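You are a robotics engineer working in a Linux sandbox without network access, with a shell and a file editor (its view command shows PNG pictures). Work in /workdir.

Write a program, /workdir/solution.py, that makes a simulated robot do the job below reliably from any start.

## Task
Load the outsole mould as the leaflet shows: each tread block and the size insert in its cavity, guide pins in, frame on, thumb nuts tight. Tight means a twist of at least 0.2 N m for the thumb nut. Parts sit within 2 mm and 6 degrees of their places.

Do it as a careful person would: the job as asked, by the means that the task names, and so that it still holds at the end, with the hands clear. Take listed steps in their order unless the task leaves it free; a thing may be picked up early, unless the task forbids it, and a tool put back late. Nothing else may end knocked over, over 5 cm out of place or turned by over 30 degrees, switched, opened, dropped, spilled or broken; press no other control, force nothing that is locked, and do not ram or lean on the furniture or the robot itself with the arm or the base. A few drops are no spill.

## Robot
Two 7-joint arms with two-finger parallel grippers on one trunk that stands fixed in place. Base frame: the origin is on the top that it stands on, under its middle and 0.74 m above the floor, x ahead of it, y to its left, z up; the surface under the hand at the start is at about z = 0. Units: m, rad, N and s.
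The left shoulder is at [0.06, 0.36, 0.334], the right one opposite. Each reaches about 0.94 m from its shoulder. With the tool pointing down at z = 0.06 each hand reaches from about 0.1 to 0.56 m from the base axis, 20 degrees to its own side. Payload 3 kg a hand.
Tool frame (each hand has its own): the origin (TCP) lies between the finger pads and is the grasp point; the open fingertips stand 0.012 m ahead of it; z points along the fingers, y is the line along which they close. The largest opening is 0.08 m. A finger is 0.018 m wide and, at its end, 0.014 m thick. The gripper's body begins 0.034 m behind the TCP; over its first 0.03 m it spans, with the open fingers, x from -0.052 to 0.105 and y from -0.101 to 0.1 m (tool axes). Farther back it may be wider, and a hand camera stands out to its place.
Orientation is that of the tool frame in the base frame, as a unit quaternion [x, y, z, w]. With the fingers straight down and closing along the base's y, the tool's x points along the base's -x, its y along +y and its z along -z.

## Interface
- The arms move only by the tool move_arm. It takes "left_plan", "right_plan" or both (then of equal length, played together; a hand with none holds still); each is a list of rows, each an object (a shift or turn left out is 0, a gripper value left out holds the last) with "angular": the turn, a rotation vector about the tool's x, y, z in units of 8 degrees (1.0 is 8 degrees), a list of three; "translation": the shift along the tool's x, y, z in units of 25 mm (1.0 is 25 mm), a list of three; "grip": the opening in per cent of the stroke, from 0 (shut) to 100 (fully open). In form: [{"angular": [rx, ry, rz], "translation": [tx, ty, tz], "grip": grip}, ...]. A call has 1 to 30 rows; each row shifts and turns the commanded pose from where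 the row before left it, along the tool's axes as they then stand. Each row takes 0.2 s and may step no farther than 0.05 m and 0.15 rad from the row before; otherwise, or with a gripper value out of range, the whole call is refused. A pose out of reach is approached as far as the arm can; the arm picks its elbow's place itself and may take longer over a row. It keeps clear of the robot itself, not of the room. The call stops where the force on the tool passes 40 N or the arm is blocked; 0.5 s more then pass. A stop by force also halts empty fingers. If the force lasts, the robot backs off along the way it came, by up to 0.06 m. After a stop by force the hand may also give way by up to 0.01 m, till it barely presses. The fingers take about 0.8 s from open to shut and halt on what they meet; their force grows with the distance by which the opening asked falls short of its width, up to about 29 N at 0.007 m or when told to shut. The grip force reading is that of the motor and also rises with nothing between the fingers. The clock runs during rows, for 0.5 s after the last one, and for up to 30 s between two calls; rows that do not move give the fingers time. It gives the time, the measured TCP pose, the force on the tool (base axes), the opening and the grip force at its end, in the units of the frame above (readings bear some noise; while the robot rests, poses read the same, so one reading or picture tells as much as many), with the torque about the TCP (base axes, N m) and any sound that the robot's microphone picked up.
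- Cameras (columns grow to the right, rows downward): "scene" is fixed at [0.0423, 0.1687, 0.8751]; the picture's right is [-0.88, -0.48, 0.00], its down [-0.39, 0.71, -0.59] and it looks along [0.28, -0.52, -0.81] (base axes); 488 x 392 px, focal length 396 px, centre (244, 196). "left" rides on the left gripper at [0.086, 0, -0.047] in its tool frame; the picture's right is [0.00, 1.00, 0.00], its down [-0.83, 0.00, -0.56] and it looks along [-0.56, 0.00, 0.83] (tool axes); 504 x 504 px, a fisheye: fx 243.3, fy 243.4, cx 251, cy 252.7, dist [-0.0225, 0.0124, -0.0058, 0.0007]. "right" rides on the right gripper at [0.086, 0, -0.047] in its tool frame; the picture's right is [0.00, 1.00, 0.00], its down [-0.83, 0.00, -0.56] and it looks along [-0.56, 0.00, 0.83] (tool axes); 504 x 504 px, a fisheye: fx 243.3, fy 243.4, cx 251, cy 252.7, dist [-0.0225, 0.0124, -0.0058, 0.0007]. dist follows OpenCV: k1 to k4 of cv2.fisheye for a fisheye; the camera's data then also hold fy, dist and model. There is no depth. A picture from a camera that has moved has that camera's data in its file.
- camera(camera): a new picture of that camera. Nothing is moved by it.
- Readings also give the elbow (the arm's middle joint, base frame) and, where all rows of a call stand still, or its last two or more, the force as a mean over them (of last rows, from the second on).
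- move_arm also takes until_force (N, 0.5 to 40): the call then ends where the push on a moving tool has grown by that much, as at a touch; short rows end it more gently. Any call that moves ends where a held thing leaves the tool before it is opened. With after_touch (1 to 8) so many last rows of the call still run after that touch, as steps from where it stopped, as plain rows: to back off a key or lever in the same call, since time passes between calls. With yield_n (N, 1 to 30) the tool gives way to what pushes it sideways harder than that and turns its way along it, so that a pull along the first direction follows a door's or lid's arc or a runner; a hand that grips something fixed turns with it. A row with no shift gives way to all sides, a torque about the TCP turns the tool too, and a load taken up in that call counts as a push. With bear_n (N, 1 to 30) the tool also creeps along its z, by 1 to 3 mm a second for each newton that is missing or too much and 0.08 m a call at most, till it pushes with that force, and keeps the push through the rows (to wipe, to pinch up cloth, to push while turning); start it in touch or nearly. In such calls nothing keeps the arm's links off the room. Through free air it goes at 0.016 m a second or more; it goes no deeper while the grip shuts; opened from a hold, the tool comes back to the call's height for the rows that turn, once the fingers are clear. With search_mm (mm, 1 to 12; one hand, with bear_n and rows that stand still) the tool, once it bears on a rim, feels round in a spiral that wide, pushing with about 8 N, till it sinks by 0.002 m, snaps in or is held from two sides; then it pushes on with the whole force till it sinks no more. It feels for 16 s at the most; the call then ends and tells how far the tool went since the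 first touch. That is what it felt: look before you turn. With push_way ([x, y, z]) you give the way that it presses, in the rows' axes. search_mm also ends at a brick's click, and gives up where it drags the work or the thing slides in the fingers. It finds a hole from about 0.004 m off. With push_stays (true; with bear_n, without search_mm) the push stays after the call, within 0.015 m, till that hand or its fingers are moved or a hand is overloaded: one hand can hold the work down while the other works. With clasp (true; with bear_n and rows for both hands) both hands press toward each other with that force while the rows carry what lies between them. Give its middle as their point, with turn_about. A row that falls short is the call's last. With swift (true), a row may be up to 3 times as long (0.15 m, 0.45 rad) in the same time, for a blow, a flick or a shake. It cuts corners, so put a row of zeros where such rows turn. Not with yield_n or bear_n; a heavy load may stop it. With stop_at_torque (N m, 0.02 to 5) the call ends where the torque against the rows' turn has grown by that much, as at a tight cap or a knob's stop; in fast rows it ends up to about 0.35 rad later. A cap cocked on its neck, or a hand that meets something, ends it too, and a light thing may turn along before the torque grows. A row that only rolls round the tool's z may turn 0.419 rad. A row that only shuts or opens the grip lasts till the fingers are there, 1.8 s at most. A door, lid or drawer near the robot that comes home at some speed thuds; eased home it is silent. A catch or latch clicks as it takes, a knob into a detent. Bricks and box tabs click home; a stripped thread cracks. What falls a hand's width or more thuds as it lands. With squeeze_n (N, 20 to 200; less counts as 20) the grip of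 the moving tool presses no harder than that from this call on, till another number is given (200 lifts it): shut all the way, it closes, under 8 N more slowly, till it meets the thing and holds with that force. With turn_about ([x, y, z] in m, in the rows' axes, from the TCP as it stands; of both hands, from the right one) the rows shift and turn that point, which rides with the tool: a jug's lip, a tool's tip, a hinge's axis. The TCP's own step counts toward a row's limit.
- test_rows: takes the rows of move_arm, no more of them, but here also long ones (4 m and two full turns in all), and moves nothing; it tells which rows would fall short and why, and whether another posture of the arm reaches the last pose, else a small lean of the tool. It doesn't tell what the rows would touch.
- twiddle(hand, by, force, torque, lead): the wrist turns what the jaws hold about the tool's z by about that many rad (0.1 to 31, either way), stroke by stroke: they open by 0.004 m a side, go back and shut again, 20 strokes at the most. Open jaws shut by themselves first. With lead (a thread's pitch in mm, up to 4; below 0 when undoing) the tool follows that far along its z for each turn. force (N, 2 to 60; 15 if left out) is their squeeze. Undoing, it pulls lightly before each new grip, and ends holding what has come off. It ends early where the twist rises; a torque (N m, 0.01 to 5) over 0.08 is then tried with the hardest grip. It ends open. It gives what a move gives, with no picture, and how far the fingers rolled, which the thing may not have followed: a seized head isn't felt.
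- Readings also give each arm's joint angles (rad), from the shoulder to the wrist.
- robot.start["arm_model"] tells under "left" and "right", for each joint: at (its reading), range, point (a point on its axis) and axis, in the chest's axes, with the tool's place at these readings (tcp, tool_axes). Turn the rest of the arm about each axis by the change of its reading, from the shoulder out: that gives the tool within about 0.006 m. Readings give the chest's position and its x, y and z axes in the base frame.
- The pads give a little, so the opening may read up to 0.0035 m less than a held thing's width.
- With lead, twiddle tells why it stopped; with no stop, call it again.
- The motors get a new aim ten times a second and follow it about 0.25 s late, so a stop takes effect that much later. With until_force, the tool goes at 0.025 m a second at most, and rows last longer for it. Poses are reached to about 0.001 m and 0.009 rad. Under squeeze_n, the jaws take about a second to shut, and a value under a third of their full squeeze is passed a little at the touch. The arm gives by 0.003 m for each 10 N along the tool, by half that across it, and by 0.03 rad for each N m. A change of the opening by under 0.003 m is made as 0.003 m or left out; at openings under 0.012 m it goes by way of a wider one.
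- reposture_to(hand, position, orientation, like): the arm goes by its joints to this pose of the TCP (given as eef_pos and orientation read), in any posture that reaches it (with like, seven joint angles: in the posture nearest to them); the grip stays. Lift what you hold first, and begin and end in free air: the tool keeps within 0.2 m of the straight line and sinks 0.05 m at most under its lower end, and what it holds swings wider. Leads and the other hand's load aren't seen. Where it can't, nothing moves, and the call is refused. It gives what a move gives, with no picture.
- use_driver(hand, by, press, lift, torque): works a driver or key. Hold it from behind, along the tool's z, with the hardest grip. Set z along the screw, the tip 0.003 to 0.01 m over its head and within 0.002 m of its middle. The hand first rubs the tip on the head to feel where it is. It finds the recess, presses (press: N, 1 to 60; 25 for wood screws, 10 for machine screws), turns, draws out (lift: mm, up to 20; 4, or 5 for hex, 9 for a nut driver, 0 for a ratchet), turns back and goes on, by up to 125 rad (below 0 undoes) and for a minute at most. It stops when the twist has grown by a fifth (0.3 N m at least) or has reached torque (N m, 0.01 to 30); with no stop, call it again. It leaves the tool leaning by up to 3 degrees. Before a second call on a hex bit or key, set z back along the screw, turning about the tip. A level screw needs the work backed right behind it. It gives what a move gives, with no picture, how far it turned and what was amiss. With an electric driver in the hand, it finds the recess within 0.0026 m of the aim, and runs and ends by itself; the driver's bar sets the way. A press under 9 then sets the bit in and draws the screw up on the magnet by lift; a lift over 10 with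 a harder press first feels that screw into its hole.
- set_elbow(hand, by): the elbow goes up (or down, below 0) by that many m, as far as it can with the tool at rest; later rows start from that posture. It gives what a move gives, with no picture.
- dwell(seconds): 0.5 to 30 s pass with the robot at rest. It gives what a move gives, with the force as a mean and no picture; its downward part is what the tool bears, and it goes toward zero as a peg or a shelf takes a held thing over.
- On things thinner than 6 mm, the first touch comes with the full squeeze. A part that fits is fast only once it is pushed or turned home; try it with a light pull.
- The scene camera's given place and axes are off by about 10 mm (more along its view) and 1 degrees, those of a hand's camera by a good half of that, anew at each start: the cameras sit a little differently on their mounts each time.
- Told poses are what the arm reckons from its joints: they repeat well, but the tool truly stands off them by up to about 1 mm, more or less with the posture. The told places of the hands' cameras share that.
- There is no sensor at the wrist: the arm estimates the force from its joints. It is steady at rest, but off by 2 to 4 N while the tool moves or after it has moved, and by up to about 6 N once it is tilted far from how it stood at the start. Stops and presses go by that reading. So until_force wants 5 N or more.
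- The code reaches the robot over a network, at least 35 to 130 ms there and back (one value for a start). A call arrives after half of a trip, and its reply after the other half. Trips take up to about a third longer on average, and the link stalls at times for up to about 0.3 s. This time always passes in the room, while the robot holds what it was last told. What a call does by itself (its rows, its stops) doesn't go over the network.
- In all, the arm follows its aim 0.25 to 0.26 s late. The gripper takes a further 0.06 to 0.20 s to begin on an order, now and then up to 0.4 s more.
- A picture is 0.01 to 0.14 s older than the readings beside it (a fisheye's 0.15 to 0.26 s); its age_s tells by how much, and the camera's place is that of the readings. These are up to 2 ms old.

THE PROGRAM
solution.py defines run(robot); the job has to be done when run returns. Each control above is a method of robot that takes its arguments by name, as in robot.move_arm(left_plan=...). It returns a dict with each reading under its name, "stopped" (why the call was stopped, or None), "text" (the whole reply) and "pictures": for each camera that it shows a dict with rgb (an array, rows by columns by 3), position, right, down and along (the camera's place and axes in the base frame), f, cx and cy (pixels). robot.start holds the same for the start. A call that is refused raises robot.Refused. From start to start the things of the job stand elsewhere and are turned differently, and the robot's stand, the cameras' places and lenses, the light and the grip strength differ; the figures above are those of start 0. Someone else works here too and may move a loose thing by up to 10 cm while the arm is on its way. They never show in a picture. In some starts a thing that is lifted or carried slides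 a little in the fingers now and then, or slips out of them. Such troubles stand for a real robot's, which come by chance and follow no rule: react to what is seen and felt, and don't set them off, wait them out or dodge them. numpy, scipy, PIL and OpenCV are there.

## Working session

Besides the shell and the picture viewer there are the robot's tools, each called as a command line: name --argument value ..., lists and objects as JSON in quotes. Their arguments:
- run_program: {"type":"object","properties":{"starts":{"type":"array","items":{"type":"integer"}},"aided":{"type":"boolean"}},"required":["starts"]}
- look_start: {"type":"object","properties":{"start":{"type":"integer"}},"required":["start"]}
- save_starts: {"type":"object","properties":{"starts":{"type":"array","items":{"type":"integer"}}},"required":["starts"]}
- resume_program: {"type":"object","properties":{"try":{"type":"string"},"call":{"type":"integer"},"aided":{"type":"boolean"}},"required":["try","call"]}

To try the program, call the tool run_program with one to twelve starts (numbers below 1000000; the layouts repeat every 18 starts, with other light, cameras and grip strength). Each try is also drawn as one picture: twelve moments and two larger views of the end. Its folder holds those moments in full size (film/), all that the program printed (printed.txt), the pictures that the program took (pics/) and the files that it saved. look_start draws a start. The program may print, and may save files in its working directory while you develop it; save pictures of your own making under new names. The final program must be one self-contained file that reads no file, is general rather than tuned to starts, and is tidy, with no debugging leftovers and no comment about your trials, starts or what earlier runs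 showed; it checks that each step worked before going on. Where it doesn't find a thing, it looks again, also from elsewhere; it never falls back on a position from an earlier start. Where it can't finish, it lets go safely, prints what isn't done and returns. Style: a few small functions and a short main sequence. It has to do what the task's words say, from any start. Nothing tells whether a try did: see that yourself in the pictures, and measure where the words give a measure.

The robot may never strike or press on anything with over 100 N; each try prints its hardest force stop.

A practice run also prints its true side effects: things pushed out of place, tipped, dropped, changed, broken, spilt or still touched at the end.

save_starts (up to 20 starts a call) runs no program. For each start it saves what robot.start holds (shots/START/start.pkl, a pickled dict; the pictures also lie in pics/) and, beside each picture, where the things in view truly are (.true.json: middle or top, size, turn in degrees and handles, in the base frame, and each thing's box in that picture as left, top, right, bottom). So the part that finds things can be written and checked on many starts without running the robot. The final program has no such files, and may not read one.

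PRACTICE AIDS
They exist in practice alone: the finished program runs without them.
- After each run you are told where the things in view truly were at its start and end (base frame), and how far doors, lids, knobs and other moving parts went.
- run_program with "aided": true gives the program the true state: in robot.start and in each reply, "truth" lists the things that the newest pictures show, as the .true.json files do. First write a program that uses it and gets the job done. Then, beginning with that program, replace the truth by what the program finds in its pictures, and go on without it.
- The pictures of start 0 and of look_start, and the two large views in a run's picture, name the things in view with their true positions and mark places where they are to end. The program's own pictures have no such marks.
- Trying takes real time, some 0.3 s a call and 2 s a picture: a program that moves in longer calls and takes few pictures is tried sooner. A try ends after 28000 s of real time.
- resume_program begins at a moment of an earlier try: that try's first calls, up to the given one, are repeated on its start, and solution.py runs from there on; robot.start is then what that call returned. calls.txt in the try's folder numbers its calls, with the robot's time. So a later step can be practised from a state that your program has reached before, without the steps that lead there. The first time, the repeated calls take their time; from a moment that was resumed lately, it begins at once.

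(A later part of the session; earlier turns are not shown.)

```bash
cd /workdir; cat src/h_moves.py
```

```text
# ---------------------------------------------------------------- picking up and setting down

PITCH, THREAD, TIGHT, GIVE = 1.3 * MM, 8 * MM, 0.45, 0.05 * MM


def confirm(cell, part, at, view):
    """The exact pose of a part that a close view should show at a pose; notes it if it lies otherwise."""
    middle = apply(at, part.solid.centre)
    view = view.behind(cell.pieces(part), middle, 0.04)
    stand = cell.stand_under(part, middle)
    if stand is not None and upright(at):
        share, T, seen = in_stand(part, stand, view)
        T = pose(at[:3, :3], T[:3, 3])
    else:
        _, T, _ = trace(part, [at], [view], lattice(1, 5, 5, 0) * MM, 1)[0]
        share, T, seen = settle(part, T, [view], (3, 3, 0.5, 0.5, 0.5, 0 if part.round and upright(at) else 3))
    flat = slant(at) < 3 and not part.round
    if flat:
        rival = recognise(cell.kin(part.colour), middle + (10 * MM - part.solid.centre[2]) * Z, view)
        share, T, seen = rival if rival[0] > share + 0.08 else (share, T, seen)
    print(f'   confirm {seen.name} {share:.2f}', fmt(inv(at) @ T), truth_of(part, T))  #DBG
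    part.lose()
    there = seen is part and share > 0.35 and np.all(np.less(apart(at, T), (0.0045 + 0.003 * (stand is not None), 6)))
    if there or flat and upright(T) and share > 0.7:
        assign(cell, seen, T)
    if not there:
        raise Trouble("it is not where it was seen")
    return T


def grasp(part, arm, hold, at):
    """Lower the open fingers round a part at a pose and shut them on it."""
    T, final = at @ hold.tool, hold.outcome or hold
    part.lose()
    arm.move(shift(z=LIFT) @ T, rest=2, gap=hold.width + SPREAD)
    width = arm.grip(0) if arm.feel(T, step=0.004) < 2.5 * MM else 0
    print(f'   grip {width * 1000:.1f} of {final.width * 1000:.1f}', fmt(inv(T) @ arm.tool))  #DBG
    if not max(0.5 * final.width, 4 * MM) < width < final.width + 4 * MM:
        arm.grip(hold.width + SPREAD)
        arm.shun(T)
        raise Trouble("it is not between the fingers")
    held = inv(arm.tool) @ T @ inv(final.tool)
    held[1, 3] = inv(final.tool)[1, 3]
    arm.load = Load(part, final, held)


def take(cell, part, arm, hold, begin):
    """Go to a part, look at it once more and grip it."""
    cell.use(arm)
    arm.approach(begin.posture)
    if arm.gap < hold.width + SPREAD - 2 * MM:
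        arm.grip(hold.width + SPREAD)
    at = confirm(cell, part, begin.at, arm.look())
    if cell.clearance(at @ hold.tool, hold.width + SPREAD, part) < -0.5 * MM:
        raise Trouble("the fingers have no room there")
    grasp(part, arm, hold, at)


def set_aside(arm, end):
    """Set the held part down on the table."""
    part, hold, held = arm.load
    arm.approach(end.posture)
    T = end.at @ inv(held)
    arm.move(shift(z=LIFT) @ T)
    if arm.feel(T, beyond=1 * MM, step=0.003) > 8 * MM:
        arm.shun(T)
        raise Trouble("something lies where it is to be set down")
    arm.grip(hold.width + SPREAD)
    part.pose = level(end.at)
    if slant(end.at) > TOPPLE:
        part.lose(apply(end.at, part.solid.centre))


def line_up(cell, arm, end):
    """Bring the hand above a place; gives that place as the arm reckons it, by a look at the mould or frame."""
    arm.approach(end.posture)
    view = arm.look()
    solid, T = (FRAME, cell.frame.pose) if cell.frame.done else (MOULD, cell.mould)
    things = [(part.solid, part.pose) for part in cell.fillings + cell.pins + cell.nuts if part.done or part.turned]
    things += [(arm.load.part.solid, view.tool @ arm.load.pose)] if arm.load else []
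    view.screens += [piece for other, at in things for piece in other.placed(at)]
    fits = [fit(solid, shift(*by) @ T, [view], (1.5, 1.5, 1, 0.2, 0.2, 0.5), (3, 2, 1.5))
            for by in lattice(3, 3, 3, 0) * MM]
    seen, share = max(fits, key=lambda f: f[1] - 60 * apart(f[0], T)[0])
    print(f'   mould {share:.2f}', fmt(inv(T) @ seen))  #DBG
    return seen @ inv(T) @ end.at if share > 0.4 else end.at


def probes(arm, goal):
    """The tool's poses that put its load at a goal: as it was gripped, then as if it sat a little off in the pads."""
    T = goal @ inv(arm.load.pose)
    offsets = MM * np.array([(0, 0), (2.5, 0), (-2.5, 0), (0, 1.5), (0, -1.5), (5, 0), (-5, 0)])
    return [shift(*slide * np.cross(T[:3, 1], Z) + across * T[:3, 1]) @ T for slide, across in offsets]


def height_over(arm, T, point):
    """Press the shut fingertips, turned as at T, on a point; gives how far above it they meet something."""
    T = touching(T, point)
    above = max(arm.aim[2, 3] - T[2, 3], 0.009)
    arm.move(shift(z=T[2, 3] + above - arm.aim[2, 3]) @ arm.aim, shift(z=above) @ T, step=0.02, rest=1)
    arm.grip(0)
    return arm.feel(T, beyond=3 * MM, step=0.0015)


def seated(part, arm, goal, tool):
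    """Feel whether the top of a part stands as high as it does in its place."""
    height = height_over(arm, tool, apply(goal, part.top * Z))
    print(f'   height {height * 1000:.1f} tilt {slant(tool @ DOWN):.0f}', arm.reading('force'), truth_of(part, goal))  #DBG
    return abs(height) < 2 * MM


def fell_home(cell, part):
    """Feel whether a part that was lost above its place has dropped into it."""
    goal = cell.mould @ part.place
    if part.pose is None and part.last is not None and np.linalg.norm((part.last - goal[:3, 3])[:2]) < 0.03:
        for _, arm, hold, end in finishes(cell, part)[:1]:
            cell.use(arm)
            arm.approach(end.posture)
            if seated(part, arm, end.at, end.at @ hold.tool):
                part.pose, part.done = end.at, True


def insert(cell, arm, end):
    """Set the held part into its place in the mould; takes it up again if it does not sit."""
    part, hold, _ = arm.load
    goal, depth = line_up(cell, arm, end), PLATE_TOP - part.place[2, 3]
    tries = probes(arm, goal)
    arm.move(shift(z=LIFT) @ tries[0])
    for T in tries:
        arm.move(shift(z=depth + 7 * MM) @ T, step=0.02)
        height = arm.feel(T, beyond=2 * MM)
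        print(f'   down {height * 1000:.1f}', fmt(inv(goal) @ arm.tool @ arm.load.pose), arm.reading('force'), truth_of(part, goal))  #DBG
        if height < 0.4 * depth:
            break
        arm.move(shift(z=depth + 7 * MM) @ T)
    else:
        raise Trouble("it does not go in")
    arm.grip(hold.width + SPREAD)
    part.lose(apply(goal, part.solid.centre))
    if not seated(part, arm, goal, T):
        arm.move(shift(z=0.01) @ arm.aim)
        grasp(part, arm, hold, shift(z=max(height, 0)) @ T @ inv(hold.tool))
        raise Trouble("it does not sit in its place")
    part.pose, part.done = end.at, True


def stroke(arm, goal, tool, start, stop, height, by=15, **options):
    """Turn the tool round a stud from one angle to another (degrees, clockwise)."""
    angles = np.linspace(start, stop, int(np.ceil(abs(stop - start) / by)) + 1)
    return arm.move(*(shift(z=height) @ goal @ turn(Z, -angle) @ tool for angle in angles[1:]), **options)


def start_thread(cell, arm, end):
    """Set the held nut on its stud and turn it till it resists a light pull."""
    nut, hold, _ = arm.load
    goal = line_up(cell, arm, end)
    tries = probes(arm, goal)
    arm.move(shift(z=LIFT) @ tries[0])
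    for T in tries:
        arm.move(shift(z=THREAD + 6 * MM) @ T, step=0.02)
        arm.feel(shift(z=THREAD) @ T, beyond=1.5 * MM)
        print('   down', fmt(inv(goal) @ arm.tool @ arm.load.pose), arm.reading('force'), truth_of(arm.load.part, goal))  #DBG
        stroke(arm, goal, inv(goal) @ T, 0, end.sweep, THREAD - 1.5 * MM)
        low = arm.tool[2, 3]
        arm.move(shift(z=5.5 * MM) @ arm.aim, step=0.002)
        print('   pull', round((arm.tool[2, 3] - low) * 1000, 1), arm.reading('force'), truth_of(arm.load.part, goal))  #DBG
        if arm.tool[2, 3] - low < 2.5 * MM:
            nut.pose, nut.turned = end.at, end.sweep
            arm.move(shift(z=-4.5 * MM) @ arm.aim)
            arm.grip(hold.width + SPREAD)
            stroke(arm, goal, hold.tool, end.sweep, 0, LIFT)
            return
        stroke(arm, goal, inv(goal) @ T, end.sweep, 0, THREAD + 6 * MM)
    raise Trouble("it does not take the thread")


def creep(arm, goal, tool, sweep):
    """Turn a nut bit by bit till the wrist meets the torque or the fingers ride over its knurls: angle, whether so."""
    gaps = [arm.gap]
    for angle in range(15, sweep + 1, 15):
        stopped = stroke(arm, goal, tool, angle - 15, angle, 0, by=5, stop_at_torque=TIGHT)
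        gaps.append(arm.gap)
        print('   creep', angle, stopped, round((arm.gap - gaps[0]) * 1000, 1), fmt(inv(goal @ turn(Z, -angle) @ tool) @ arm.tool), arm.reading('force'), arm.reading('ft_torque')[2])  #DBG
        if stopped or arm.gap - min(gaps) > 0.7 * MM:
            break
    return angle, stopped or np.ptp(gaps) > 0.7 * MM


def run_down(nut, arm, goal, hold, sweep):
    """Turn a nut stroke by stroke till it holds firm in three grips running; gives the last angle."""
    firm = 0
    while firm < 3:
        height = max(THREAD - 1.5 * MM - PITCH * nut.turned / 360, 0)
        arm.grip(0)
        if height > 0:
            angle = sweep
            stroke(arm, goal, hold.tool, 0, sweep, height)
            print('   stroke', round(arm.gap * 1000, 1), fmt(inv(shift(z=height) @ goal @ turn(Z, -angle) @ hold.tool) @ arm.tool), arm.reading('force'), arm.reading('ft_torque')[2])  #DBG
            goal = shift(*GIVE * arm.reading("force").clip(-12, 12) * (X + Y)) @ goal
        else:
            angle, holds_firm = creep(arm, goal, hold.tool, sweep)
            firm = (firm + 1) * holds_firm
        nut.turned += angle
        arm.grip(hold.width + SPREAD)
        if nut.turned > 12 * 360:
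            nut.stuck = True
            raise Trouble("it does not come tight")
        if firm < 3:
            stroke(arm, goal, hold.tool, angle, 0, max(height - PITCH * sweep / 360, 0), rest=2)
    print('   tight after', nut.turned)  #DBG
    return angle


def tighten(cell, nut):
    """Turn a nut that is on its stud tight, and feel that it has come down on the frame."""
    for _, arm, hold, end in finishes(cell, nut)[:1]:
        cell.use(arm)
        goal = line_up(cell, arm, end)
        arm.move(shift(z=LIFT) @ goal @ hold.tool, rest=2, gap=hold.width + SPREAD)
        arm.feel(shift(z=max(THREAD - 1.5 * MM - PITCH * nut.turned / 360, 0)) @ goal @ hold.tool, step=0.004)
        angle = run_down(nut, arm, goal, hold, end.sweep)
        nut.done = seated(nut, arm, goal, goal @ turn(Z, -angle) @ hold.tool)
    if not nut.done:
        raise Trouble("it is not down on the frame")
```

```bash
cd /workdir; cat src/f_search.py src/z_main.py
```

```text
# ---------------------------------------------------------------- finding the parts

def sightings(cell, views):
    """Patches that may be loose parts, each as the nearest view shows it: colour, point, view."""
    found, kept = [], []
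    for view in views:
        found += [(*patch, view) for patch in patches(view, np.append(view.eye[:2], 10 * MM), 0.85 * view.eye[2])]
    fixed = LEAFLET.placed(cell.leaflet) + NEIGHBOURS.placed(cell.mould) + FITTINGS.placed(cell.mould)[2:4]
    for colour, point, view in sorted(found, key=lambda f: np.linalg.norm(f[1] - f[2].eye)):
        hiding = fixed + (MOULD.placed(cell.mould) if colour in ("grey", "black") else [])
        if (cell.in_workplace(point) and not crosses(hiding, point[None], view.eye)[0]
                and all(colour != other[0] or np.linalg.norm(point - other[1]) > 0.015 for other in kept)):
            kept.append((colour, point, view))
    return kept


def explained(cell, colour, point, view):
    """Whether the line of sight through a point meets a known part of that colour."""
    return any(np.linalg.norm(np.cross(unit(point - view.eye), part.middle - point)) < 0.016
               for part in cell.parts if part.colour == colour and part.pose is not None)


def assign(cell, part, T):
    """Note a part's pose; what was thought to lie there is somewhere else."""
    lowest = part.solid.lowest(T)
    part.pose = shift(z=-lowest) @ T if lowest < 2.5 * MM else T
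    for other in cell.kin(part.colour):
        if other is not part and other.pose is not None and np.linalg.norm(other.middle - part.middle) < 0.014:
            other.pose = None


def notice(cell, views):
    """Note the blocks that stand plainly on the table in the views; gives the other patches, likeliest first."""
    tried = []
    for colour, point, view in sightings(cell, views):
        if cell.kin(colour) and not explained(cell, colour, point, view):
            tried.append((*recognise(cell.kin(colour), point, view), (colour, point, view)))
    noted, puzzles, pieces = set(), [], cell.pieces()
    for share, T, part, sighting in best(tried, None):
        _, point, view = sighting
        plain = share > 0.7 and upright(T) and not crosses(pieces, point[None], view.eye)[0]
        if plain and not part.round and part not in noted:
            assign(cell, part, T)
            noted.add(part)
            print(f'   noticed {part.name} {share:.2f}', (apply(inv(cell.mould), part.middle) * 1000).round(), truth_of(part, T))  #DBG
        else:
            puzzles.append(sighting)
    return puzzles


def all_round(cell, point, distance):
    """Slanting views of a point from three sides."""
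    views = []
    for _ in range(3):
        view = cell.peek(point, distance, tilts=(0, 14, 28, 42, -20), aslants=(36, 52, 12), unlike=views)
        views += [view] if view else []
    return views


def bare(cell, view, earlier=None):
    """A view that shows only the edges which nothing known explains."""
    known = [(MOULD, cell.mould), (MOULD, shift(z=-6 * MM) @ cell.mould), (FITTINGS, cell.mould)]
    known += [(part.solid, part.pose) for part in cell.parts if part.pose is not None]
    known += [(FRAME, shift(z=-8 * MM) @ cell.frame.pose)] if cell.frame.pose is not None else []
    return view.without(known, earlier)


def appraise(cell, part, T, views):
    """How well a part at a pose fits the views; less if it would float, lie in something or have the wrong colour."""
    points, middle = apply(T, part.solid.points), apply(T, part.solid.centre if part.round else part.core)
    pieces, lowest = cell.pieces(part), points[:, 2].min()
    views = [view.behind(pieces, middle, 0.04) for view in views]
    share, T, _ = settle(part, T, views, freedom(part), reaches=(1.5,))
    balls, inner = as_balls(points), middle + 0.5 * (points - middle)
    tints = np.concatenate([view.sample(view.tint, view.project(inner)[None])[0, view.shows(inner)] for view in views])
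    floats = min(piece_gaps(pieces, balls).min(), lowest) > 4 * MM
    sunk = piece_gaps(pieces, balls[points[:, 2] > lowest + 7 * MM]).min() < -2 * MM or lowest < -3 * MM
    tinted = tints.sum() / max(len(tints), 1) / (0.9 if part in cell.pins else 0.55)
    return share * min(tinted, 1) ** 2 - (0.3 if part in cell.pins else 0.15) * (floats or sunk), T, part


def identify(cell, parts, point, views):
    """Note which of the parts, all of one colour, the views show near a point."""
    first, stand = parts[0], cell.stand_under(parts[0], point)
    fits = [] if stand is None else [(np.median([in_stand(first, stand, view)[0] for view in views]), stand, first)]
    views = [bare(cell, view).tinted(first.colour) for view in views]
    guesses = [guess for part in parts for guess in puzzle_out(part, point, views)]
    for mouth in cell.mould @ PIN_MOUTHS if first in cell.pins else ():
        guesses += leaning(first, mouth, views) if np.linalg.norm(mouth[:3, 3] - point) < 0.05 else []
    fits += [appraise(cell, part, T, views) for _, T, part in guesses]
    share, T, part = best(fits, 1)[0]
    print(f'   examined {part.name} {share:.2f} slant {slant(T):.0f}', (apply(inv(cell.mould) @ T, part.solid.centre) * 1000).round(1), len(views), truth_of(part, T), 'call', REC.n)  #DBG
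    if share > (0.37 if part in cell.pins else 0.48):
        assign(cell, part, T)


def examine(cell, parts, point):
    """Look closely from several sides for one of the parts near a point."""
    point = np.append(point[:2], PLATE_TOP)
    views = all_round(cell, point, 0.16)
    if views[1:]:
        identify(cell, parts, point, views)


def on_top(cell, point, view):
    """A point near the table, or where the line of sight to it meets what lies on the mould or frame."""
    hidden = crosses(cell.pieces(), point[None], view.eye)[0]
    return point + hidden * (view.eye - point) * 0.014 / (view.eye[2] - point[2])


def clear_up(cell, puzzles, wanted):
    """Examine the patches that may be one of the wanted parts."""
    for colour, point, view in puzzles:
        lost = [part for part in cell.kin(colour) if part.pose is None]
        if set(lost) & set(wanted) and not explained(cell, colour, point, view):
            examine(cell, lost, on_top(cell, point, view))


def glance(cell, part, point):
    """Look for a part round a point."""
    if part is cell.frame:
        views = all_round(cell, point * [1, 1, 0], 0.22)
        fits = [spot_frame(views[i:] + views[:i]) for i in range(len(views))]
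        part.pose = max(fits + [(part.pose, 0.5)], key=lambda f: f[1])[0]
        print('   frame', [round(f[1], 2) for f in fits], part.pose is not None and (fmt(inv(cell.mould) @ part.pose), truth_of(part, part.pose)))  #DBG
    elif part in cell.pins:
        examine(cell, [part], point)
    else:
        clear_up(cell, notice(cell, filter(None, [cell.peek(point * [1, 1, 0], 0.25)])), [part])


def odd_spots(cell, part, pairs, compare):
    """Where views show edges of a part's colour that nothing known explains, nor their earlier views if compared."""
    spots, points = [], []
    for view, earlier in pairs:
        view = bare(cell, view, earlier if compare else None).tinted(part.colour)
        view.screens = view.screens + LEAFLET.placed(cell.leaflet) + NEIGHBOURS.placed(cell.mould)
        spots += [(plainness, on_top(cell, point, view)) for plainness, point in oddities(view, 0.8 * view.eye[2])]
    for _, point in best(spots, None):
        if cell.in_workplace(point) and all(np.linalg.norm(point - other) > 0.03 for other in points):
            points.append(point)
    print('   spots', [(apply(inv(cell.mould), p)[:2] * 1000).round().astype(int).tolist() for p in points[:6]], 'call', REC.n)  #DBG
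    return points


def hunt(cell, part):
    """Look over the whole table again: first at what is new since the survey, then at all that is unexplained."""
    pairs = []
    for earlier in cell.overview:
        with contextlib.suppress(Trouble):
            pairs.append((earlier.again(), earlier))
    puzzles = notice(cell, [view for view, _ in pairs])
    for compare in (True, False):
        for point in odd_spots(cell, part, pairs, compare)[:4] if part.pose is None else ():
            if part.pose is None:
                examine(cell, [part], point)
        clear_up(cell, puzzles * compare, [part])


def find(cell, part):
    """Make sure of where a part is: look round where it was last, then all over the table, then from elsewhere."""
    if part.pose is None and part.last is not None:
        if cell.frame.pose is not None and not cell.frame.done and np.linalg.norm(part.last - cell.frame.middle) < 0.18:
            glance(cell, cell.frame, cell.frame.middle)
        glance(cell, part, part.last)
    if part.pose is None and part is not cell.frame:
        hunt(cell, part)
    for point in apply(cell.mould, LOOKOUTS):
        if part.pose is None:
            glance(cell, part, point)
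    if part.pose is None:
        part.stuck, part.last = part.last is None, None
        raise Trouble("it is not to be seen")


def survey(cell):
    """Find everything on the table."""
    cell.overview = views = list(filter(None, (cell.peek(point, 0.28) for point in apply(cell.mould, LOOKOUTS))))
    cell.leaflet = max((fit(LEAFLET, cell.mould @ shift(u, 0.352), views, (8, 8, 0, 0, 0, 2), (6, 4, 2.5, 1.5))
                        for u in np.arange(-0.1, 0.101, 0.01)), key=lambda f: f[1])[0]
    T, share = spot_frame([min(views, key=lambda view: np.linalg.norm(view.eye - apply(cell.mould, 0.16 * Y)))])
    print('frame', round(share, 2), as_six(inv(cell.mould) @ T) * 1000, 'leaflet', as_six(inv(cell.mould) @ cell.leaflet) * 1000)  #DBG
    cell.frame.pose = T if share > 0.5 else None
    for pin, stand in zip(cell.pins, PIN_STANDS):
        pin.pose = cell.mould @ stand
    clear_up(cell, notice(cell, views), cell.fillings + cell.nuts)
    for part in cell.parts:
        with contextlib.suppress(Trouble):
            find(cell, part)
        part.stuck = False


# ---------------------------------------------------------------- the job

def move_on(cell, part, ways, cramped):
    """Move a part to its place if one of the ways can take it there, else to a free spot; tells whether it could."""
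    direct = ways and upright(part.pose) and not cramped and direct_plan(cell, part, part.pose, ways, ways[0][0] + 2.5)
    plan = direct or relay_plan(cell, part, ways, cramped)
    if plan:
        arm, hold, begin, end = plan
        print('  ', 'direct' if direct else 'relay', part.name, arm.name, 'tilt', round(slant(begin.at @ hold.tool @ DOWN)), round(slant(end.at @ hold.tool @ DOWN)), 'slant', round(slant(begin.at)), round(slant(end.at)), 'width', round(hold.width * 1000), f'{hold.cost:.1f} {begin.cost:.1f} {end.cost:.1f}', end.sweep or '')  #DBG
        take(cell, part, arm, hold, begin)
        if direct:
            (start_thread if part in cell.nuts else insert)(cell, arm, end)
        else:
            set_aside(arm, end)
    return bool(plan)


def neighbours(cell, part, point):
    """The other loose parts close to a point, nearest first."""
    loose = [(np.linalg.norm(other.middle - point), other) for other in cell.fillings + cell.nuts
             if other is not part and other.pose is not None and not other.done]
    return [other for distance, other in sorted(loose, key=lambda near: near[0]) if distance < 0.1]


def advance_frame(cell):
    """Load the frame; if the hands have no room at its ends, slide it or move aside what lies there."""
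    frame = cell.frame
    plan = frame_plan(cell, frame.pose)
    if plan:
        return load_frame(cell, plan)
    plan = slide_plan(cell, frame.pose)
    if plan:
        return slide_frame(cell, *plan)
    near = [other for rail in END_RAILS for other in neighbours(cell, frame, apply(frame.pose, rail))]
    if not any(move_on(cell, other, (), cramped) for cramped in (False, True) for other in near):
        frame.lose()
        raise Trouble("it is out of reach")


def advance(cell, part):
    """Make one move toward loading a part; loose parts that lie on the mould or in the way go first."""
    if part.turned:
        return tighten(cell, part)
    for other in cell.parts:
        if other is not part and other.last is not None:
            with contextlib.suppress(Trouble):
                find(cell, other)
    strays = [other for other in cell.parts if not (other in (part, cell.frame) or other.done) and cell.on_mould(other)]
    if not strays and part in cell.fillings + cell.pins:
        fell_home(cell, part)
    part = strays[0] if strays else part
    find(cell, part)
    if part is cell.frame:
        return advance_frame(cell)
    if part.done:
        return
    ways = () if strays else finishes(cell, part)
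    crowded = part.middle if ways or strays else apply(cell.mould, part.place[:3, 3])
    movers = [(part, ways)] * bool(ways or strays) + [(other, ()) for other in neighbours(cell, part, crowded)]
    if not any(move_on(cell, *mover, cramped) for mover in movers for cramped in (False, True)):
        part.lose()
        raise Trouble("it is out of reach")


def let_go(cell, arm):
    """Put down what a hand holds: on a free spot if it can get there, else on whatever is below it."""
    if arm.load and arm.load.part is not cell.frame:
        for end in itertools.islice(landings(cell, arm.load.part, arm, arm.load.hold, 3), 0, 30, 10):
            with contextlib.suppress(Trouble):
                if arm.load:
                    set_aside(arm, end)
    if arm.load:
        part, _, held = arm.load
        with contextlib.suppress(Trouble):
            arm.feel(shift(z=-part.solid.lowest(arm.aim @ held)) @ arm.aim, step=0.005)
        part.lose(apply(arm.tool @ held, part.solid.centre))
    if arm.load or arm.gap > 3 * MM and arm.reading("grasp_force") > 8:
        arm.grip(arm.gap + SPREAD)


def load(cell, part):
    """Bring a part to its place, with fresh tries where something goes wrong."""
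    for _ in range(30):
        mark(cell, part.name)  #DBG
        try:
            advance(cell, part)
        except Trouble as trouble:
            print(f"{part.name}: {trouble}")
            for arm in cell.arms:
                let_go(cell, arm)
        if part.done or part.stuck:
            break
    if not part.done:
        raise Trouble(f"the {part.name} could not be loaded")


def stand_clear(cell):
    for arm in (cell.active, cell.active.other):
        with contextlib.suppress(Trouble):
            let_go(cell, arm)
            arm.travel(arm.rest)
            arm.grip(STROKE)


def carry_on(cell):  #DBG
    try:  #DBG
        for part in cell.parts:  #DBG
            if not part.done: load(cell, part)  #DBG
    except Trouble as trouble:  #DBG
        print(f"Stopped: {trouble}.")  #DBG
    stand_clear(cell)  #DBG
    print("Not done:", ", ".join(part.name for part in cell.parts if not part.done) or "nothing")  #DBG
def run(robot):
    cell = Cell(robot)
    try:
        find_mould(cell)
        for arm, trust in zip(cell.arms[::-1], (0.03, 0.6)):
            calibrate(cell, arm, trust)
        survey(cell)
        for part in cell.parts:
            load(cell, part)
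    except (Trouble, robot.Refused) as trouble:
        print(f"Stopped: {trouble}.")
    mark(cell, 'end')  #DBG
    stand_clear(cell)
    print("Not done:", ", ".join(part.name for part in cell.parts if not part.done) or "nothing")
```

```bash
cd /workdir; cat src/c_vision.py
```

```text
# ---------------------------------------------------------------- pictures

GAMMA, DARK, FAINT, CHROMA, GLINT = 1.6, 0.02, 0.1, 2.0, 0.12
NORMALS = circle(1, corners=16)[:8]


def vivid(colours):
    """Colours with their hue made to count for more than their brightness."""
    return CHROMA * colours - (CHROMA - 1) * colours.mean(-1, keepdims=True)


def ridge_index(pixels, normals):
    return abs(normals @ NORMALS.T).argmax(1), *pixels.round().astype(int).T[::-1]


class View:
    """One picture of a hand's camera, the camera's pose and what stands between the camera and the scene."""

    def __init__(self, picture, mount=np.eye(4)):
        axes = np.column_stack([picture["right"], picture["down"], picture["along"]])
        self.told = pose(Rotation.from_matrix(axes).as_matrix(), picture["position"])
        self.pose = self.told @ mount
        self.screens = []
        self.rgb = picture["rgb"].astype(np.float32)
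        self.dazzled = (self.rgb.min(-1) > 245).mean() > 0.2
        if self.dazzled:  # what is clipped to white is in truth brighter still
            self.rgb *= 1 + 0.4 * ((self.rgb - 235) / 15).clip(0, 1)
        self.light = (self.rgb / 255) ** GAMMA
        self.focal = np.array([picture["f"], picture["fy"]])
        self.middle = np.array([picture["cx"], picture["cy"]])
        self.dist = picture["dist"]

    def ridges(self):
        """For each of the NORMALS and each pixel, how plainly an edge runs across that normal there."""
        tone = vivid(cv2.GaussianBlur(np.log(self.rgb + 12), (0, 0), 1.0))
        right, down = np.gradient(tone, axis=(1, 0))
        across = np.array([np.sqrt(dot(slope, slope)) for slope in (x * right + y * down for x, y in NORMALS.tolist())])
        return np.sqrt((across - np.roll(across, 4, 0)).clip(0))

    @property
    def eye(self):
        return self.pose[:3, 3]

    def project(self, points):
        c = (points - self.eye) @ self.pose[:3, :3]
        r = np.hypot(c[..., 0], c[..., 1]) + 1e-12
        a = np.arctan2(r, c[..., 2])
        bent = a * np.polyval([*self.dist[::-1], 1], a.clip(0, 1.5) ** 2)
        return self.middle + self.focal * c[..., :2] * (bent / r)[..., None]

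    def sample(self, image, pixels):
        pixels = pixels.astype(np.float32)
        return cv2.remap(image, pixels[..., 0], pixels[..., 1], cv2.INTER_CUBIC)

    def shows(self, points):
        """Which points lie in the picture with nothing known in front of them."""
        pixels = self.project(points)
        seen = ((pixels > 6) & (pixels < np.array(self.rgb.shape[1::-1]) - 7)).all(-1)
        seen &= np.linalg.norm(pixels - self.middle, axis=-1) < 1.04 * self.focal[0]
        seen[seen] = ~crosses(self.screens, points[seen], self.eye)
        return seen

    def behind(self, pieces, point, radius):
        """The same view, knowing of those of the pieces that may hide something round a point."""
        view = copy.copy(self)
        sight = np.column_stack([np.linspace(point, self.eye, 20), np.linspace(radius, 0.01, 20)])
        view.screens = self.screens + list(itertools.compress(pieces, piece_gaps(pieces, sight) < 0))
        return view

    def edges(self, solid, T):
        """The solid's visible edge points, their pixels, the edges' normals in the picture and their weights."""
        points, ways, weight = solid.edges(apply(inv(T), self.eye))
        seen = self.shows(apply(T, points))
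        points, ways, weight = points[seen], ways[seen], weight[seen]
        pixels = self.project(apply(T, points))
        along = unit(self.project(apply(T, points + ways * 0.1 * MM)) - pixels)
        return points, pixels, along[:, ::-1] * [1, -1], weight

    def without(self, things, earlier=None):
        """The same view less the ridges of known things (solids, poses) and of an earlier view from the same pose."""
        view, known = copy.copy(self), np.zeros(self.ridges.shape, np.uint8)
        for solid, T in things:
            _, pixels, normals, _ = self.edges(solid, T)
            known[ridge_index(pixels, normals)] = 1
        view.ridges = self.ridges * (maximum_filter(known, (5, 7, 7), mode="wrap") == 0)
        if earlier:
            view.ridges *= maximum_filter(earlier.ridges, (3, 5, 5), mode="wrap") < 0.75 * self.ridges
        return view

    def blurred(self, size):
        """The same view with its ridges spread over that many pixels and nothing known to hide them."""
        view = copy.copy(self)
        view.screens, patch = [], np.ones((size, size))
        view.ridges = np.array([cv2.GaussianBlur(cv2.dilate(ridge, patch), (0, 0), size / 4) for ridge in self.ridges])
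        return view

    def tinted(self, colour):
        """The same view with only the ridges in and round its `tint`, the pixels of a colour."""
        view = copy.copy(self)
        view.tint = cv2.medianBlur(hues(self.rgb)[colour].astype(np.uint8), 3)
        view.ridges = self.ridges * cv2.dilate(view.tint, np.ones((7, 7)))
        return view

    def find_edges(self, pixels, normals, reach):
        """How far along each normal the plainest edge lies (px), and its contrast."""
        steps = np.arange(-reach - 1, reach + 1.01, 0.25)
        line = self.sample(self.light, pixels[:, None] + steps[:, None] * normals[:, None])
        change = np.linalg.norm(vivid(line[:, 4:] - line[:, :-4]), axis=-1)
        contrast = (change / (np.linalg.norm(line[:, 4:] + line[:, :-4], axis=-1) / 2 + DARK))[:, 1:-1]
        before, at, after, steps = change[:, :-2], change[:, 1:-1], change[:, 2:], steps[3:-3]
        peak = (at >= before) & (at > after)
        best = np.arange(len(at)), (peak * np.sqrt(contrast) * np.exp(-0.5 * (steps / reach) ** 2)).argmax(1)
        fine = 0.125 * (before - after)[best] / np.minimum((before - 2 * at + after)[best], -1e-9)
        return steps[best[1]] + fine.clip(-0.2, 0.2), (contrast * peak)[best]

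    def meet(self, solid, T, lag, reach):
        """The solid's edge points, the picture's edges next to them, their normals, weights and sureness."""
        points, pixels, normals, weight = self.edges(solid, T)
        offset, contrast = self.find_edges(pixels + lag, normals, reach) if len(points) else np.zeros((2, 0))
        return points, pixels + lag + offset[:, None] * normals, normals, weight, (contrast / FAINT - 0.5).clip(0, 1)


def fit(solid, T, views, slack, reaches=(4, 2.5, 1.5), about=np.eye(4)):
    """Move a solid till its edges meet those in the views; slack (mm, degrees) is its freedom in the frame `about`.

    Several views may disagree by a pixel or so. Gives the pose and the share of the edges that were met."""
    slack = np.append(np.multiply(slack, np.repeat([MM, np.pi / 180], 3)), [0.4 * (len(views) > 1)] * 2 * len(views))
    free, x, share = np.flatnonzero(slack), np.zeros(len(slack)), 0.0

    def moved(x):
        return T @ about @ nudge(x[:6]) @ inv(about)

    def misses(x):
        now = moved(x)
        return np.concatenate([dot(view.project(apply(now, points)) + lag - found, normals)
                               for view, lag, (points, found, normals, *_) in zip(views, x[6:].reshape(-1, 2), met)])

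    for reach in reaches:
        met = [view.meet(solid, moved(x), lag, reach) for view, lag in zip(views, x[6:].reshape(-1, 2))]
        weights, sure = (np.concatenate([m[i] for m in met]) for i in (3, 4))
        if len(weights) < 12:
            return T, 0.0
        J = np.column_stack([(misses(x + 1e-6 * e) - misses(x)) / 1e-6 for e in np.eye(len(x))[free]])
        for _ in range(3):
            miss = misses(x)
            w = weights * sure / (1 + (miss / (0.25 * reach)) ** 2) ** 2
            H = J.T @ (J * w[:, None]) + np.diag(slack[free] ** -2.0)
            x[free] -= np.linalg.solve(H, J.T @ (w * miss) + x[free] / slack[free] ** 2)
        share = np.average(sure * np.exp(-0.5 * (misses(x) / 0.6) ** 2), weights=weights)
    return moved(x), share


def rectify(view, image, point, half, size):
    """An image of the view laid on a level square round a point (rows along y), which of it shows, and its points."""
    steps = np.arange(-half, half + 1e-9, size)
    grid = point + np.stack([*np.meshgrid(steps, steps), np.zeros((len(steps),) * 2)], -1)
    return view.sample(image, view.project(grid)), view.shows(grid), grid


def hues(rgb):
    """For each of the parts' colours, which pixels may have it; steel shows by its glints."""
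    red, green, blue = np.moveaxis(np.log(rgb.clip(0) + 12), -1, 0)
    warm, yellow = red - green, green - blue
    plain = (abs(warm) < 0.2) & (abs(yellow) < 0.25)
    glints = plain & (cv2.morphologyEx(cv2.GaussianBlur(green, (0, 0), 1), cv2.MORPH_TOPHAT, np.ones((9, 9))) > GLINT)
    return {"brass": (yellow > 0.42) & (abs(warm - 0.17) < 0.22), "orange": (yellow > 0.35) & (warm > 0.45),
            "black": plain, "grey": plain, "steel": maximum_filter(glints, 9)}


def patches(view, point, half):
    """The colours and middles of the part-sized patches round a point, on the level of that point."""
    size = 1.5 * MM
    flat, seen, grid = rectify(view, view.rgb, point, half + 0.04, size)
    flat = cv2.medianBlur(flat.clip(0), 5)
    darker = cv2.morphologyEx(np.log(flat[..., 0] + 12), cv2.MORPH_BLACKHAT, np.ones((35, 35)))
    masks = hues(flat)
    masks.update(black=masks["black"] & (darker > 0.85), grey=masks["grey"] & (darker > 0.22) & (darker < 0.9))
    del masks["steel"]
    found = []
    for colour, mask in masks.items():
        mask = cv2.morphologyEx((mask & seen).astype(np.uint8), cv2.MORPH_CLOSE, np.ones((3, 3)))
        if colour == "brass":
            mask = binary_fill_holes(mask).astype(np.uint8)
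        depth = cv2.GaussianBlur(cv2.distanceTransform(mask, cv2.DIST_L2, 5), (0, 0), 1.5) * size
        peaks = (depth == cv2.dilate(depth, np.ones((15, 15)))) & (depth < 24 * MM)
        peaks &= depth > (5.5 if colour == "brass" else 8) * MM
        points, weights = grid[depth > 3 * MM], depth[depth > 3 * MM]
        for peak in grid[peaks]:
            for _ in range(3):
                near = np.linalg.norm(points - peak, axis=-1) < 0.024
                peak = np.average(points[near], 0, weights[near])
            if abs(peak - point).max() < half:
                found.append((colour, peak))
    return found


def oddities(view, half):
    """The points on the table below a view round which it shows many ridges: plainness, point."""
    ridges = (view.ridges.max(0) - 0.22).clip(0, 0.1)
    flat, seen, grid = rectify(view, ridges, np.append(view.eye[:2], 12 * MM), half, 2 * MM)
    scores = cv2.GaussianBlur(flat * seen, (0, 0), 6)
    peaks = seen & (scores == maximum_filter(scores, 17)) & (scores > 0.004)
    return list(zip(scores[peaks], grid[peaks]))


def trace(part, poses, views, shifts, keep, stride=1):
    """The poses that, after their best shifts, lay a part's edges best on the views' ridges: score, pose, part."""
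    middle, guesses = apply(poses[0], part.solid.centre), []
    steps = [(view.project(middle + shifts) - view.project(middle)).round().astype(int) for view in views]
    lags = [np.unique(step @ [1, view.rgb.shape[1]], return_inverse=True) for step, view in zip(steps, views)]
    for T in poses:
        scores, total = 0, 12.0 / stride
        for view, (lag, which) in zip(views, lags):
            _, pixels, normals, weight = (values[::stride] for values in view.edges(part.solid, T))
            places = np.ravel_multi_index(ridge_index(pixels, normals), view.ridges.shape)
            scores += (weight.astype(np.float32) @ view.ridges.take(places[:, None] + lag, mode="clip"))[which]
            total += weight.sum()
        guesses.append((scores.max() / total, shift(*shifts[scores.argmax()]) @ T, part))
    return best(guesses, keep)


def settle(part, T, views, slack=(3, 3, 0.7, 0.5, 0.5, 6), **options):
    """Fit a part with its freedom given in level axes through its middle: share of the edges met, pose, part."""
    return *fit(part.solid, T, views, slack, about=inv(T) @ shift(*apply(T, part.solid.centre)), **options)[::-1], part


def best(guesses, count):
    return sorted(guesses, key=lambda guess: -guess[0])[:count]


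def lattice(step, *reaches):
    """The points of a grid within the ellipsoid of those reaches."""
    points = np.array(list(itertools.product(*(np.arange(-reach, reach + 1e-9, step) for reach in reaches))))
    return points[np.linalg.norm(points / np.maximum(reaches, 1e-9), axis=1) < 1.45]


def recognise(parts, point, view):
    """The part standing flat that best explains the patch at a point: share of the edges met, pose, part."""
    guesses = []
    for part in parts:
        poses = [shift(*point - 10 * MM * Z) @ turn(Z, yaw) @ side for side in part.sides for yaw in part.yaws(12)]
        guesses += trace(part, poses, [view], lattice(2, 6, 6, 0) * MM, 8)
    return max((settle(part, T, [view]) for _, T, part in best(guesses, 8)), key=lambda f: f[0] + 0.05 * upright(f[1]))


def in_stand(pin, stand, view):
    """Fit a pin that stands in a stand, going by the plainer edges of the stand: share, pose, pin."""
    T = fit(STAND, stand, [view], (3, 3, 0.3, 0, 0, 0.3), (5, 3, 1.5))[0]
    view = view.behind(STAND.placed(T), T[:3, 3], 0.04)
    return best([settle(pin, shift(*by) @ T, [view], (1, 1, 0.1, 0, 0, 0), reaches=(1.5, 1.5))
                 for by in lattice(1, 1, 1, 0) * MM], 1)[0]


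def leaning(pin, mouth, views):
    """The poses that best fit a pin that leans with its foot caught in the mouth of a hole: share, pose, pin."""
    poses = [mouth @ turn(Z, yaw) @ turn(Y, lean) @ shift(z=-5 * MM)
             for lean in range(22, 60, 6) for yaw in range(0, 360, 8)]
    guesses = trace(pin, poses, [view.blurred(3) for view in views], lattice(1.5, 3, 3, 1.5) * MM, 6, 2)
    return [settle(pin, T, views, (1.5, 1.5, 1, 4, 4, 4)) for _, T, _ in guesses]


def attitudes(part, point):
    """Poses in which a part may have come to lie near a point; a pin stands or lies level on something."""
    centred = shift(*-part.solid.centre)
    if part.colour == "steel":
        lying = [turn(Z, yaw) @ turn(Y, 90) @ centred for yaw in range(0, 180, 10)]
        return ([shift(*point[:2], z * MM) for z in (0, 20)]
                + [shift(*point[:2], z * MM) @ T for z in (5, 25, 29) for T in lying])
    return [shift(*point) @ turn(Z, way) @ turn(Y, lean) @ turn(Z, yaw) @ centred for lean in range(0, 181, 18)
            for way in np.linspace(0, 360, int(20 * np.sin(np.radians(lean))) + 1, endpoint=False)
            for yaw in part.yaws(20)]


def freedom(part):
    """In which of the six ways a part's pose may differ from its attitudes."""
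    return np.array([1, 1, 0, 0, 0, 1] if part.colour == "steel" else [1] * 6)


def puzzle_out(part, point, views):
    """The poses that best fit a part lying anyhow near a point, from coarse to fine: share, pose, part."""
    free = freedom(part)
    shifts = lattice(3.5, *free[:3] * (28, 28, 14)) * MM
    guesses = trace(part, attitudes(part, point), [view.blurred(5) for view in views], shifts, 40, 3)
    poses = [shift(*middle) @ nudge([0, 0, 0, *wobble]) @ shift(*-middle) @ T for _, T, _ in guesses
             for middle in [apply(T, part.solid.centre)] for wobble in np.radians(lattice(8, *free[3:] * 8))]
    guesses = trace(part, poses, [view.blurred(3) for view in views], lattice(1.5, *free[:3] * 4.5) * MM, 12, 2)
    return [settle(part, T, views, free * (3, 3, 3, 10, 10, 10), reaches=(5, 4, 2.5, 1.5)) for _, T, _ in guesses]
```

```bash
cd /workdir; cat src/g_handling.py; ls runs | grep 038
```

```text
# ---------------------------------------------------------------- planning how to hold and move a part

TILTS = (0, 15, -12, 28, -22, 38, 48)
TOPPLE = 30


class Hold(NamedTuple):
    """A way to grip a part: the tool's pose in the part's frame, the width gripped and how poor a way it is.

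    Where shutting the fingers draws the part over, `outcome` is the hold that this ends in."""
    tool: np.ndarray
    width: float
    cost: float
    outcome: tuple = None


def hand_pose(point, yaw, tilt):
    """The tool at a point, fingers down but for a tilt about the closing line (camera up when above 0)."""
    return shift(*point) @ turn(Z, yaw) @ DOWN @ turn(Y, tilt)


def touching(T, point):
    """The tool turned as at T with the lowest spot of its shut fingertips on a point."""
    tips = apply(T, FINGERTIPS)
    return shift(*point - tips[tips[:, 2] < tips[:, 2].min() + 1.5 * MM].mean(0)) @ T


def hold_on(part, floor, yaw, tilt, aside=0.0):
    """A grip from the top, with the fingertips above a floor and aside by a share of the way to the part's end."""
    points = np.vstack([part.solid.corners, part.solid.points])
    x, y, _ = (points[points[:, 2] > floor] @ turn(Z, yaw)[:3, :3]).T
    along = (x.min() + x.max()) / 2 + aside * (np.ptp(x) / 2 - 2 * MM)
    waist, y = np.ptp(y[abs(x - along) < 4 * MM]), y[abs(x - along) < 9 * MM]
    dip = 5 * MM * np.cos(np.radians(tilt)) + 9 * MM * np.sin(np.radians(abs(tilt)))
    T = turn(Z, yaw) @ hand_pose((along, (y.min() + y.max()) / 2, floor + dip), 0, tilt) @ shift(z=-7 * MM)
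    cost = 0.3 * (np.ptp(y) > np.ptp(x) + MM) + 0.6 * (yaw % 90 > 0) + abs(tilt) / 25
    return Hold(T, np.ptp(y), cost + abs(aside) * (9 - 8 * waist / np.ptp(y)))


def holds(part, yaw_step=90):
    """The ways to grip a part from its top, best first; only square ones serve to put it in its place."""
    ways = itertools.product(part.yaws(yaw_step), TILTS)
    return sorted((hold_on(part, part.floor, *way) for way in ways), key=lambda hold: hold.cost)


def cramped_holds(part, rng, count=12000):
    """A sample of grips for a tight corner: near the part's end, or begun off centre with the fingers wide open."""
    ways = zip(rng.choice((part.floor, 3 * MM), count), rng.uniform(0, 360 * (not part.round), count),
               rng.uniform(-28, 60, count), rng.choice((0, 0, 0.5, -0.5, 0.8, -0.8, 1, -1), count))
    return [Hold(hold.tool @ shift(y=by), hold.width + 2 * abs(by), hold.cost + abs(by) / 0.02, hold)
            for hold in (hold_on(part, *way) for way in ways) if hold.width < STROKE - SPREAD
            for by in np.array([0, -0.5, 0.5]) * (STROKE - SPREAD - hold.width)]


def alike(part, T):
    """The poses that are as good as T."""
    return [T @ turn(Z, yaw) for yaw in range(0, 360, 20 if part.round and upright(T) else 360)]


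class Reach(NamedTuple):
    """A way to a part: its cost, the part's pose, and the tool's pose and the posture where the approach begins."""
    cost: float = np.inf
    at: np.ndarray = None
    hover: np.ndarray = None
    posture: np.ndarray = None
    sweep: float = 0


def cheapest(*ways):
    return min(ways, key=lambda way: way[0])


def lead_ins(arm, near):
    """Straight ways down to a pose and their costs: along the fingers, from off the robot's feet, from any side."""
    feet = 0, arm.chain.foot, arm.other.chain.foot
    outward = unit(min((near[:3, 3] * (X + Y) - foot for foot in feet), key=np.linalg.norm))
    yield 0, [near @ shift(z=-0.05), near]
    yield 0.3, [shift(*0.045 * outward + 0.02 * Z) @ near, near]
    for aside in raised(circle(0.08, corners=8), 0.03):
        yield 1, [shift(*share * aside) @ near for share in (1, 0.5, 0)]


def reach(cell, arm, part, hold, poses):
    """The best way for an arm to hold a part at one of the poses."""
    best = Reach()
    for at in poses:
        T = at @ hold.tool
        room = cell.clearance(T, hold.width + SPREAD, part)
        if room > 0.5 * MM and np.isfinite(arm.posture_for([T, shift(z=LIFT) @ T])[0]):
            for extra, way in lead_ins(arm, shift(z=LIFT) @ T):
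                cost, q = arm.posture_for(way + [T])
                best = cheapest(best, Reach(cost + extra + 0.6 * MM / room, at, way[0], q))
                if cost < 1 + 10 * extra:
                    break
    return best


def turning(cell, arm, part, hold):
    """The best way for an arm to hold a nut on its stud with room to turn it to and fro."""
    poses = [cell.mould @ part.place @ turn(Z, -yaw) for yaw in range(0, 720, 15)]
    free = 2 * [cell.clearance(at @ hold.tool, hold.width + SPREAD, part) > 0.5 * MM
                and np.isfinite(arm.posture_for([at @ hold.tool])[0]) for at in poses[:24]]
    best = Reach()
    for steps in (12, 9, 6, 3):
        for first in range(0, 24, 1 + steps // 6):
            if all(free[first:first + steps + 1]) and 4 / steps < best.cost:
                near = shift(z=LIFT) @ poses[first] @ hold.tool
                stroke = [at @ hold.tool for at in poses[first:first + steps:2] + [poses[first + steps]]]
                cost, q = arm.posture_for([near @ shift(z=-0.05), near] + stroke)
                best = cheapest(best, Reach(cost + 4 / steps, poses[first], near @ shift(z=-0.05), q, 15 * steps))
    return best


def finishes(cell, part):
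    """The arms and holds that can set a part in its place, cheapest first: cost, arm, hold, reach."""
    ways, goals = [], alike(part, cell.mould @ part.place)
    for hold, arm in itertools.product(holds(part), cell.arms):
        if hold.cost < min([way[0] for way in ways], default=np.inf) + (0 if part in cell.nuts else 1):
            end = turning(cell, arm, part, hold) if part in cell.nuts else reach(cell, arm, part, hold, goals)
            ways.append((hold.cost + end.cost, arm, hold, end))
    return sorted((way for way in ways if np.isfinite(way[0])), key=lambda way: way[0])


def direct_plan(cell, part, start, ways, limit):
    """The best plan under a cost limit that takes a part from a pose to its place: cost, arm, hold, both reaches."""
    best = (limit,)
    for cost, arm, hold, end in ways:
        if cost + 0.4 < best[0]:
            begin = reach(cell, arm, part, hold, alike(part, start))
            best = cheapest(best, (cost + begin.cost + 0.2 * (arm is not cell.active), arm, hold, begin, end))
    return best[1:]


def set_down(part, tool):
    """The most upright pose in which a part, held with the tool at a pose in its frame, can be left at the origin."""
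    poses = DOWN @ turn(Y, np.arange(-28, 69 if part.colour == "steel" else 61)) @ inv(tool)
    T = poses[poses[:, 2, 2].argmax()]
    if part.colour == "steel" and slant(T) > 4:
        T = poses[abs(poses[:, 2, 2]).argmin()]
    hand = (hand_balls(T @ tool, 0) @ [0, 0, 1, -1]).min()
    return shift(*-apply(T, part.solid.centre) * [1, 1, 0] - min(part.solid.lowest(T), hand - 3.5 * MM) * Z) @ T


def odd_holds(part, at, cramped):
    """The ways to grip a part that is not upright; the cheap ones let it be turned far toward upright."""
    axis, core, points, found = at[:3, 2], apply(at, part.core), apply(at, part.solid.points), []
    highest = points[:, 2].max() - 5 * MM if cramped else core[2] - 2 * MM
    step, rises, asides = (10, (0, 4, 8, 13, 19), (0, 8, -8)) if cramped else (30, (0, 4, 8), (0,))
    for yaw, tilt, rise, aside in itertools.product(range(0, 360, step), (-25, -22, -15, 0, 15, 30, 45), rises, asides):
        T = hand_pose(core, np.degrees(np.arctan2(axis[1], axis[0])) + yaw, tilt) @ shift(aside * MM, 0, -3 * MM)
        tips = (hand_balls(T, 0) @ [0, 0, 1, -1])[:16].min()
        raise_by = max(points[:, 2].min() + 0.6 * MM - tips, 0) + rise * MM
        T = shift(z=raise_by) @ T
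        x, y, z = apply(inv(T), points).T
        between = (abs(x) < 9 * MM) & (z < 12 * MM)
        if between.any() and tips + raise_by < highest and np.ptp(y[between]) < STROKE - SPREAD:
            x, y, z = x[between], y[between], z[between]
            tool = inv(at) @ T @ shift(y=(y.min() + y.max()) / 2)
            gain = (slant(at) - slant(set_down(part, tool))) / min(slant(at), 80)
            skew = abs(np.sin(np.radians(2 * yaw))) * np.hypot(*axis[:2])
            cost = 3 * (1 - gain) + skew + abs(tilt) / 200 + rise / 6
            cost = cost / 3 + abs(aside) / 8 + squint(x, y, z) / (2 * MM) if cramped else cost
            found.append(Hold(tool, np.ptp(y), cost))
    return found


def squint(x, y, z):
    """How far the spots at which two pads would touch some points (in the tool's axes) are from facing each other."""
    one, other = (np.column_stack([x, z])[abs(y - side) < 1 * MM] for side in (y.min(), y.max()))
    return np.linalg.norm(one[:, None] - other, axis=-1).min()


def grips(cell, part, at, cramped=False):
    """The ways to lift a part from a pose, however it then sits in the fingers, best first: hold, turnover."""
    if upright(at):
        found = [(hold, np.eye(4)) for hold in (cramped_holds(part, cell.rng) if cramped else holds(part, 15))]
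    else:
        found = [(hold, over) for over in part.turnovers for hold in odd_holds(part, at @ over, cramped)]
    return sorted(found, key=lambda grip: grip[0].cost)


def pickups(cell, part, at, options):
    """The arms and those of the grips that can lift a part from a pose, cheapest first: cost, arm, hold, reach."""
    ways = []
    for (hold, over), arm in itertools.product(options, cell.arms):
        if hold.cost < min([way[0] for way in ways], default=np.inf) + 0.6:
            begin = reach(cell, arm, part, hold, alike(part, at @ over))
            ways += [(hold.cost + begin.cost, arm, hold, begin)] * bool(np.isfinite(begin.cost))
    return sorted(ways, key=lambda way: way[0])


def free_spots(cell, part):
    """Places on the table with room round them, away from where the part lies but on its way to the mould."""
    spots = apply(cell.mould, MM * np.array([(u, v, 10) for u in range(-360, 370, 30) for v in range(-150, 200, 30)]))
    pieces = cell.pieces() + NEIGHBOURS.placed(cell.mould)
    pieces += [] if cell.frame.pose is None else FRAME.placed(cell.frame.pose)
    room = np.array([piece_gaps(pieces, np.append(spot, 0)[None]).min() for spot in spots])
    for T in cell.arms[0].shunned + cell.arms[1].shunned:
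        room = np.minimum(room, np.linalg.norm(spots - T[:3, 3], axis=1))
    goal = apply(cell.mould, part.place[:3, 3])
    way = np.linalg.norm(spots - part.middle, axis=1) + np.linalg.norm(spots - goal, axis=1) - 4 * room.clip(0, 0.08)
    return [spots[i] * [1, 1, 0] for i in np.argsort(way) if room[i] > 0.045]


def landings(cell, part, arm, hold, limit):
    """The reaches under a cost limit by which an arm can set a held part down on a free spot."""
    lying = set_down(part, hold.tool)
    for spot, yaw in itertools.product(free_spots(cell, part)[:60], range(0, 360, 45)):
        end = reach(cell, arm, part, hold, [shift(*spot) @ turn(Z, yaw) @ lying])
        if end.cost < limit:
            yield end


def relay_plan(cell, part, ways, cramped):
    """A plan that moves a part to a free spot, if possible a handy one for its next move: arm, hold, both reaches."""
    starts = pickups(cell, part, part.pose, grips(cell, part, part.pose, cramped))[:6]
    for slack, (_, arm, hold, begin) in itertools.product((1.2, 2.5, np.inf), starts):
        lying = set_down(part, (hold.outcome or hold).tool)
        further = grips(cell, part, lying)[:6] if slant(lying) > TOPPLE else []
        for end in landings(cell, part, arm, hold.outcome or hold, slack + 0.5):
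            if further:
                handy = any(way[3].cost < slack for way in pickups(cell, part, end.at, further))
            else:
                handy = not ways or direct_plan(cell, part, level(end.at), ways, ways[0][0] + slack + 0.2)
            if handy or slack == np.inf:
                return arm, hold, begin, end
    return ()
038_start120
038_start121
038_start122
038_start123
038_start124
038_start125
038_start126
038_start127
038_start128
038_start134
038_start137
038_start29
```

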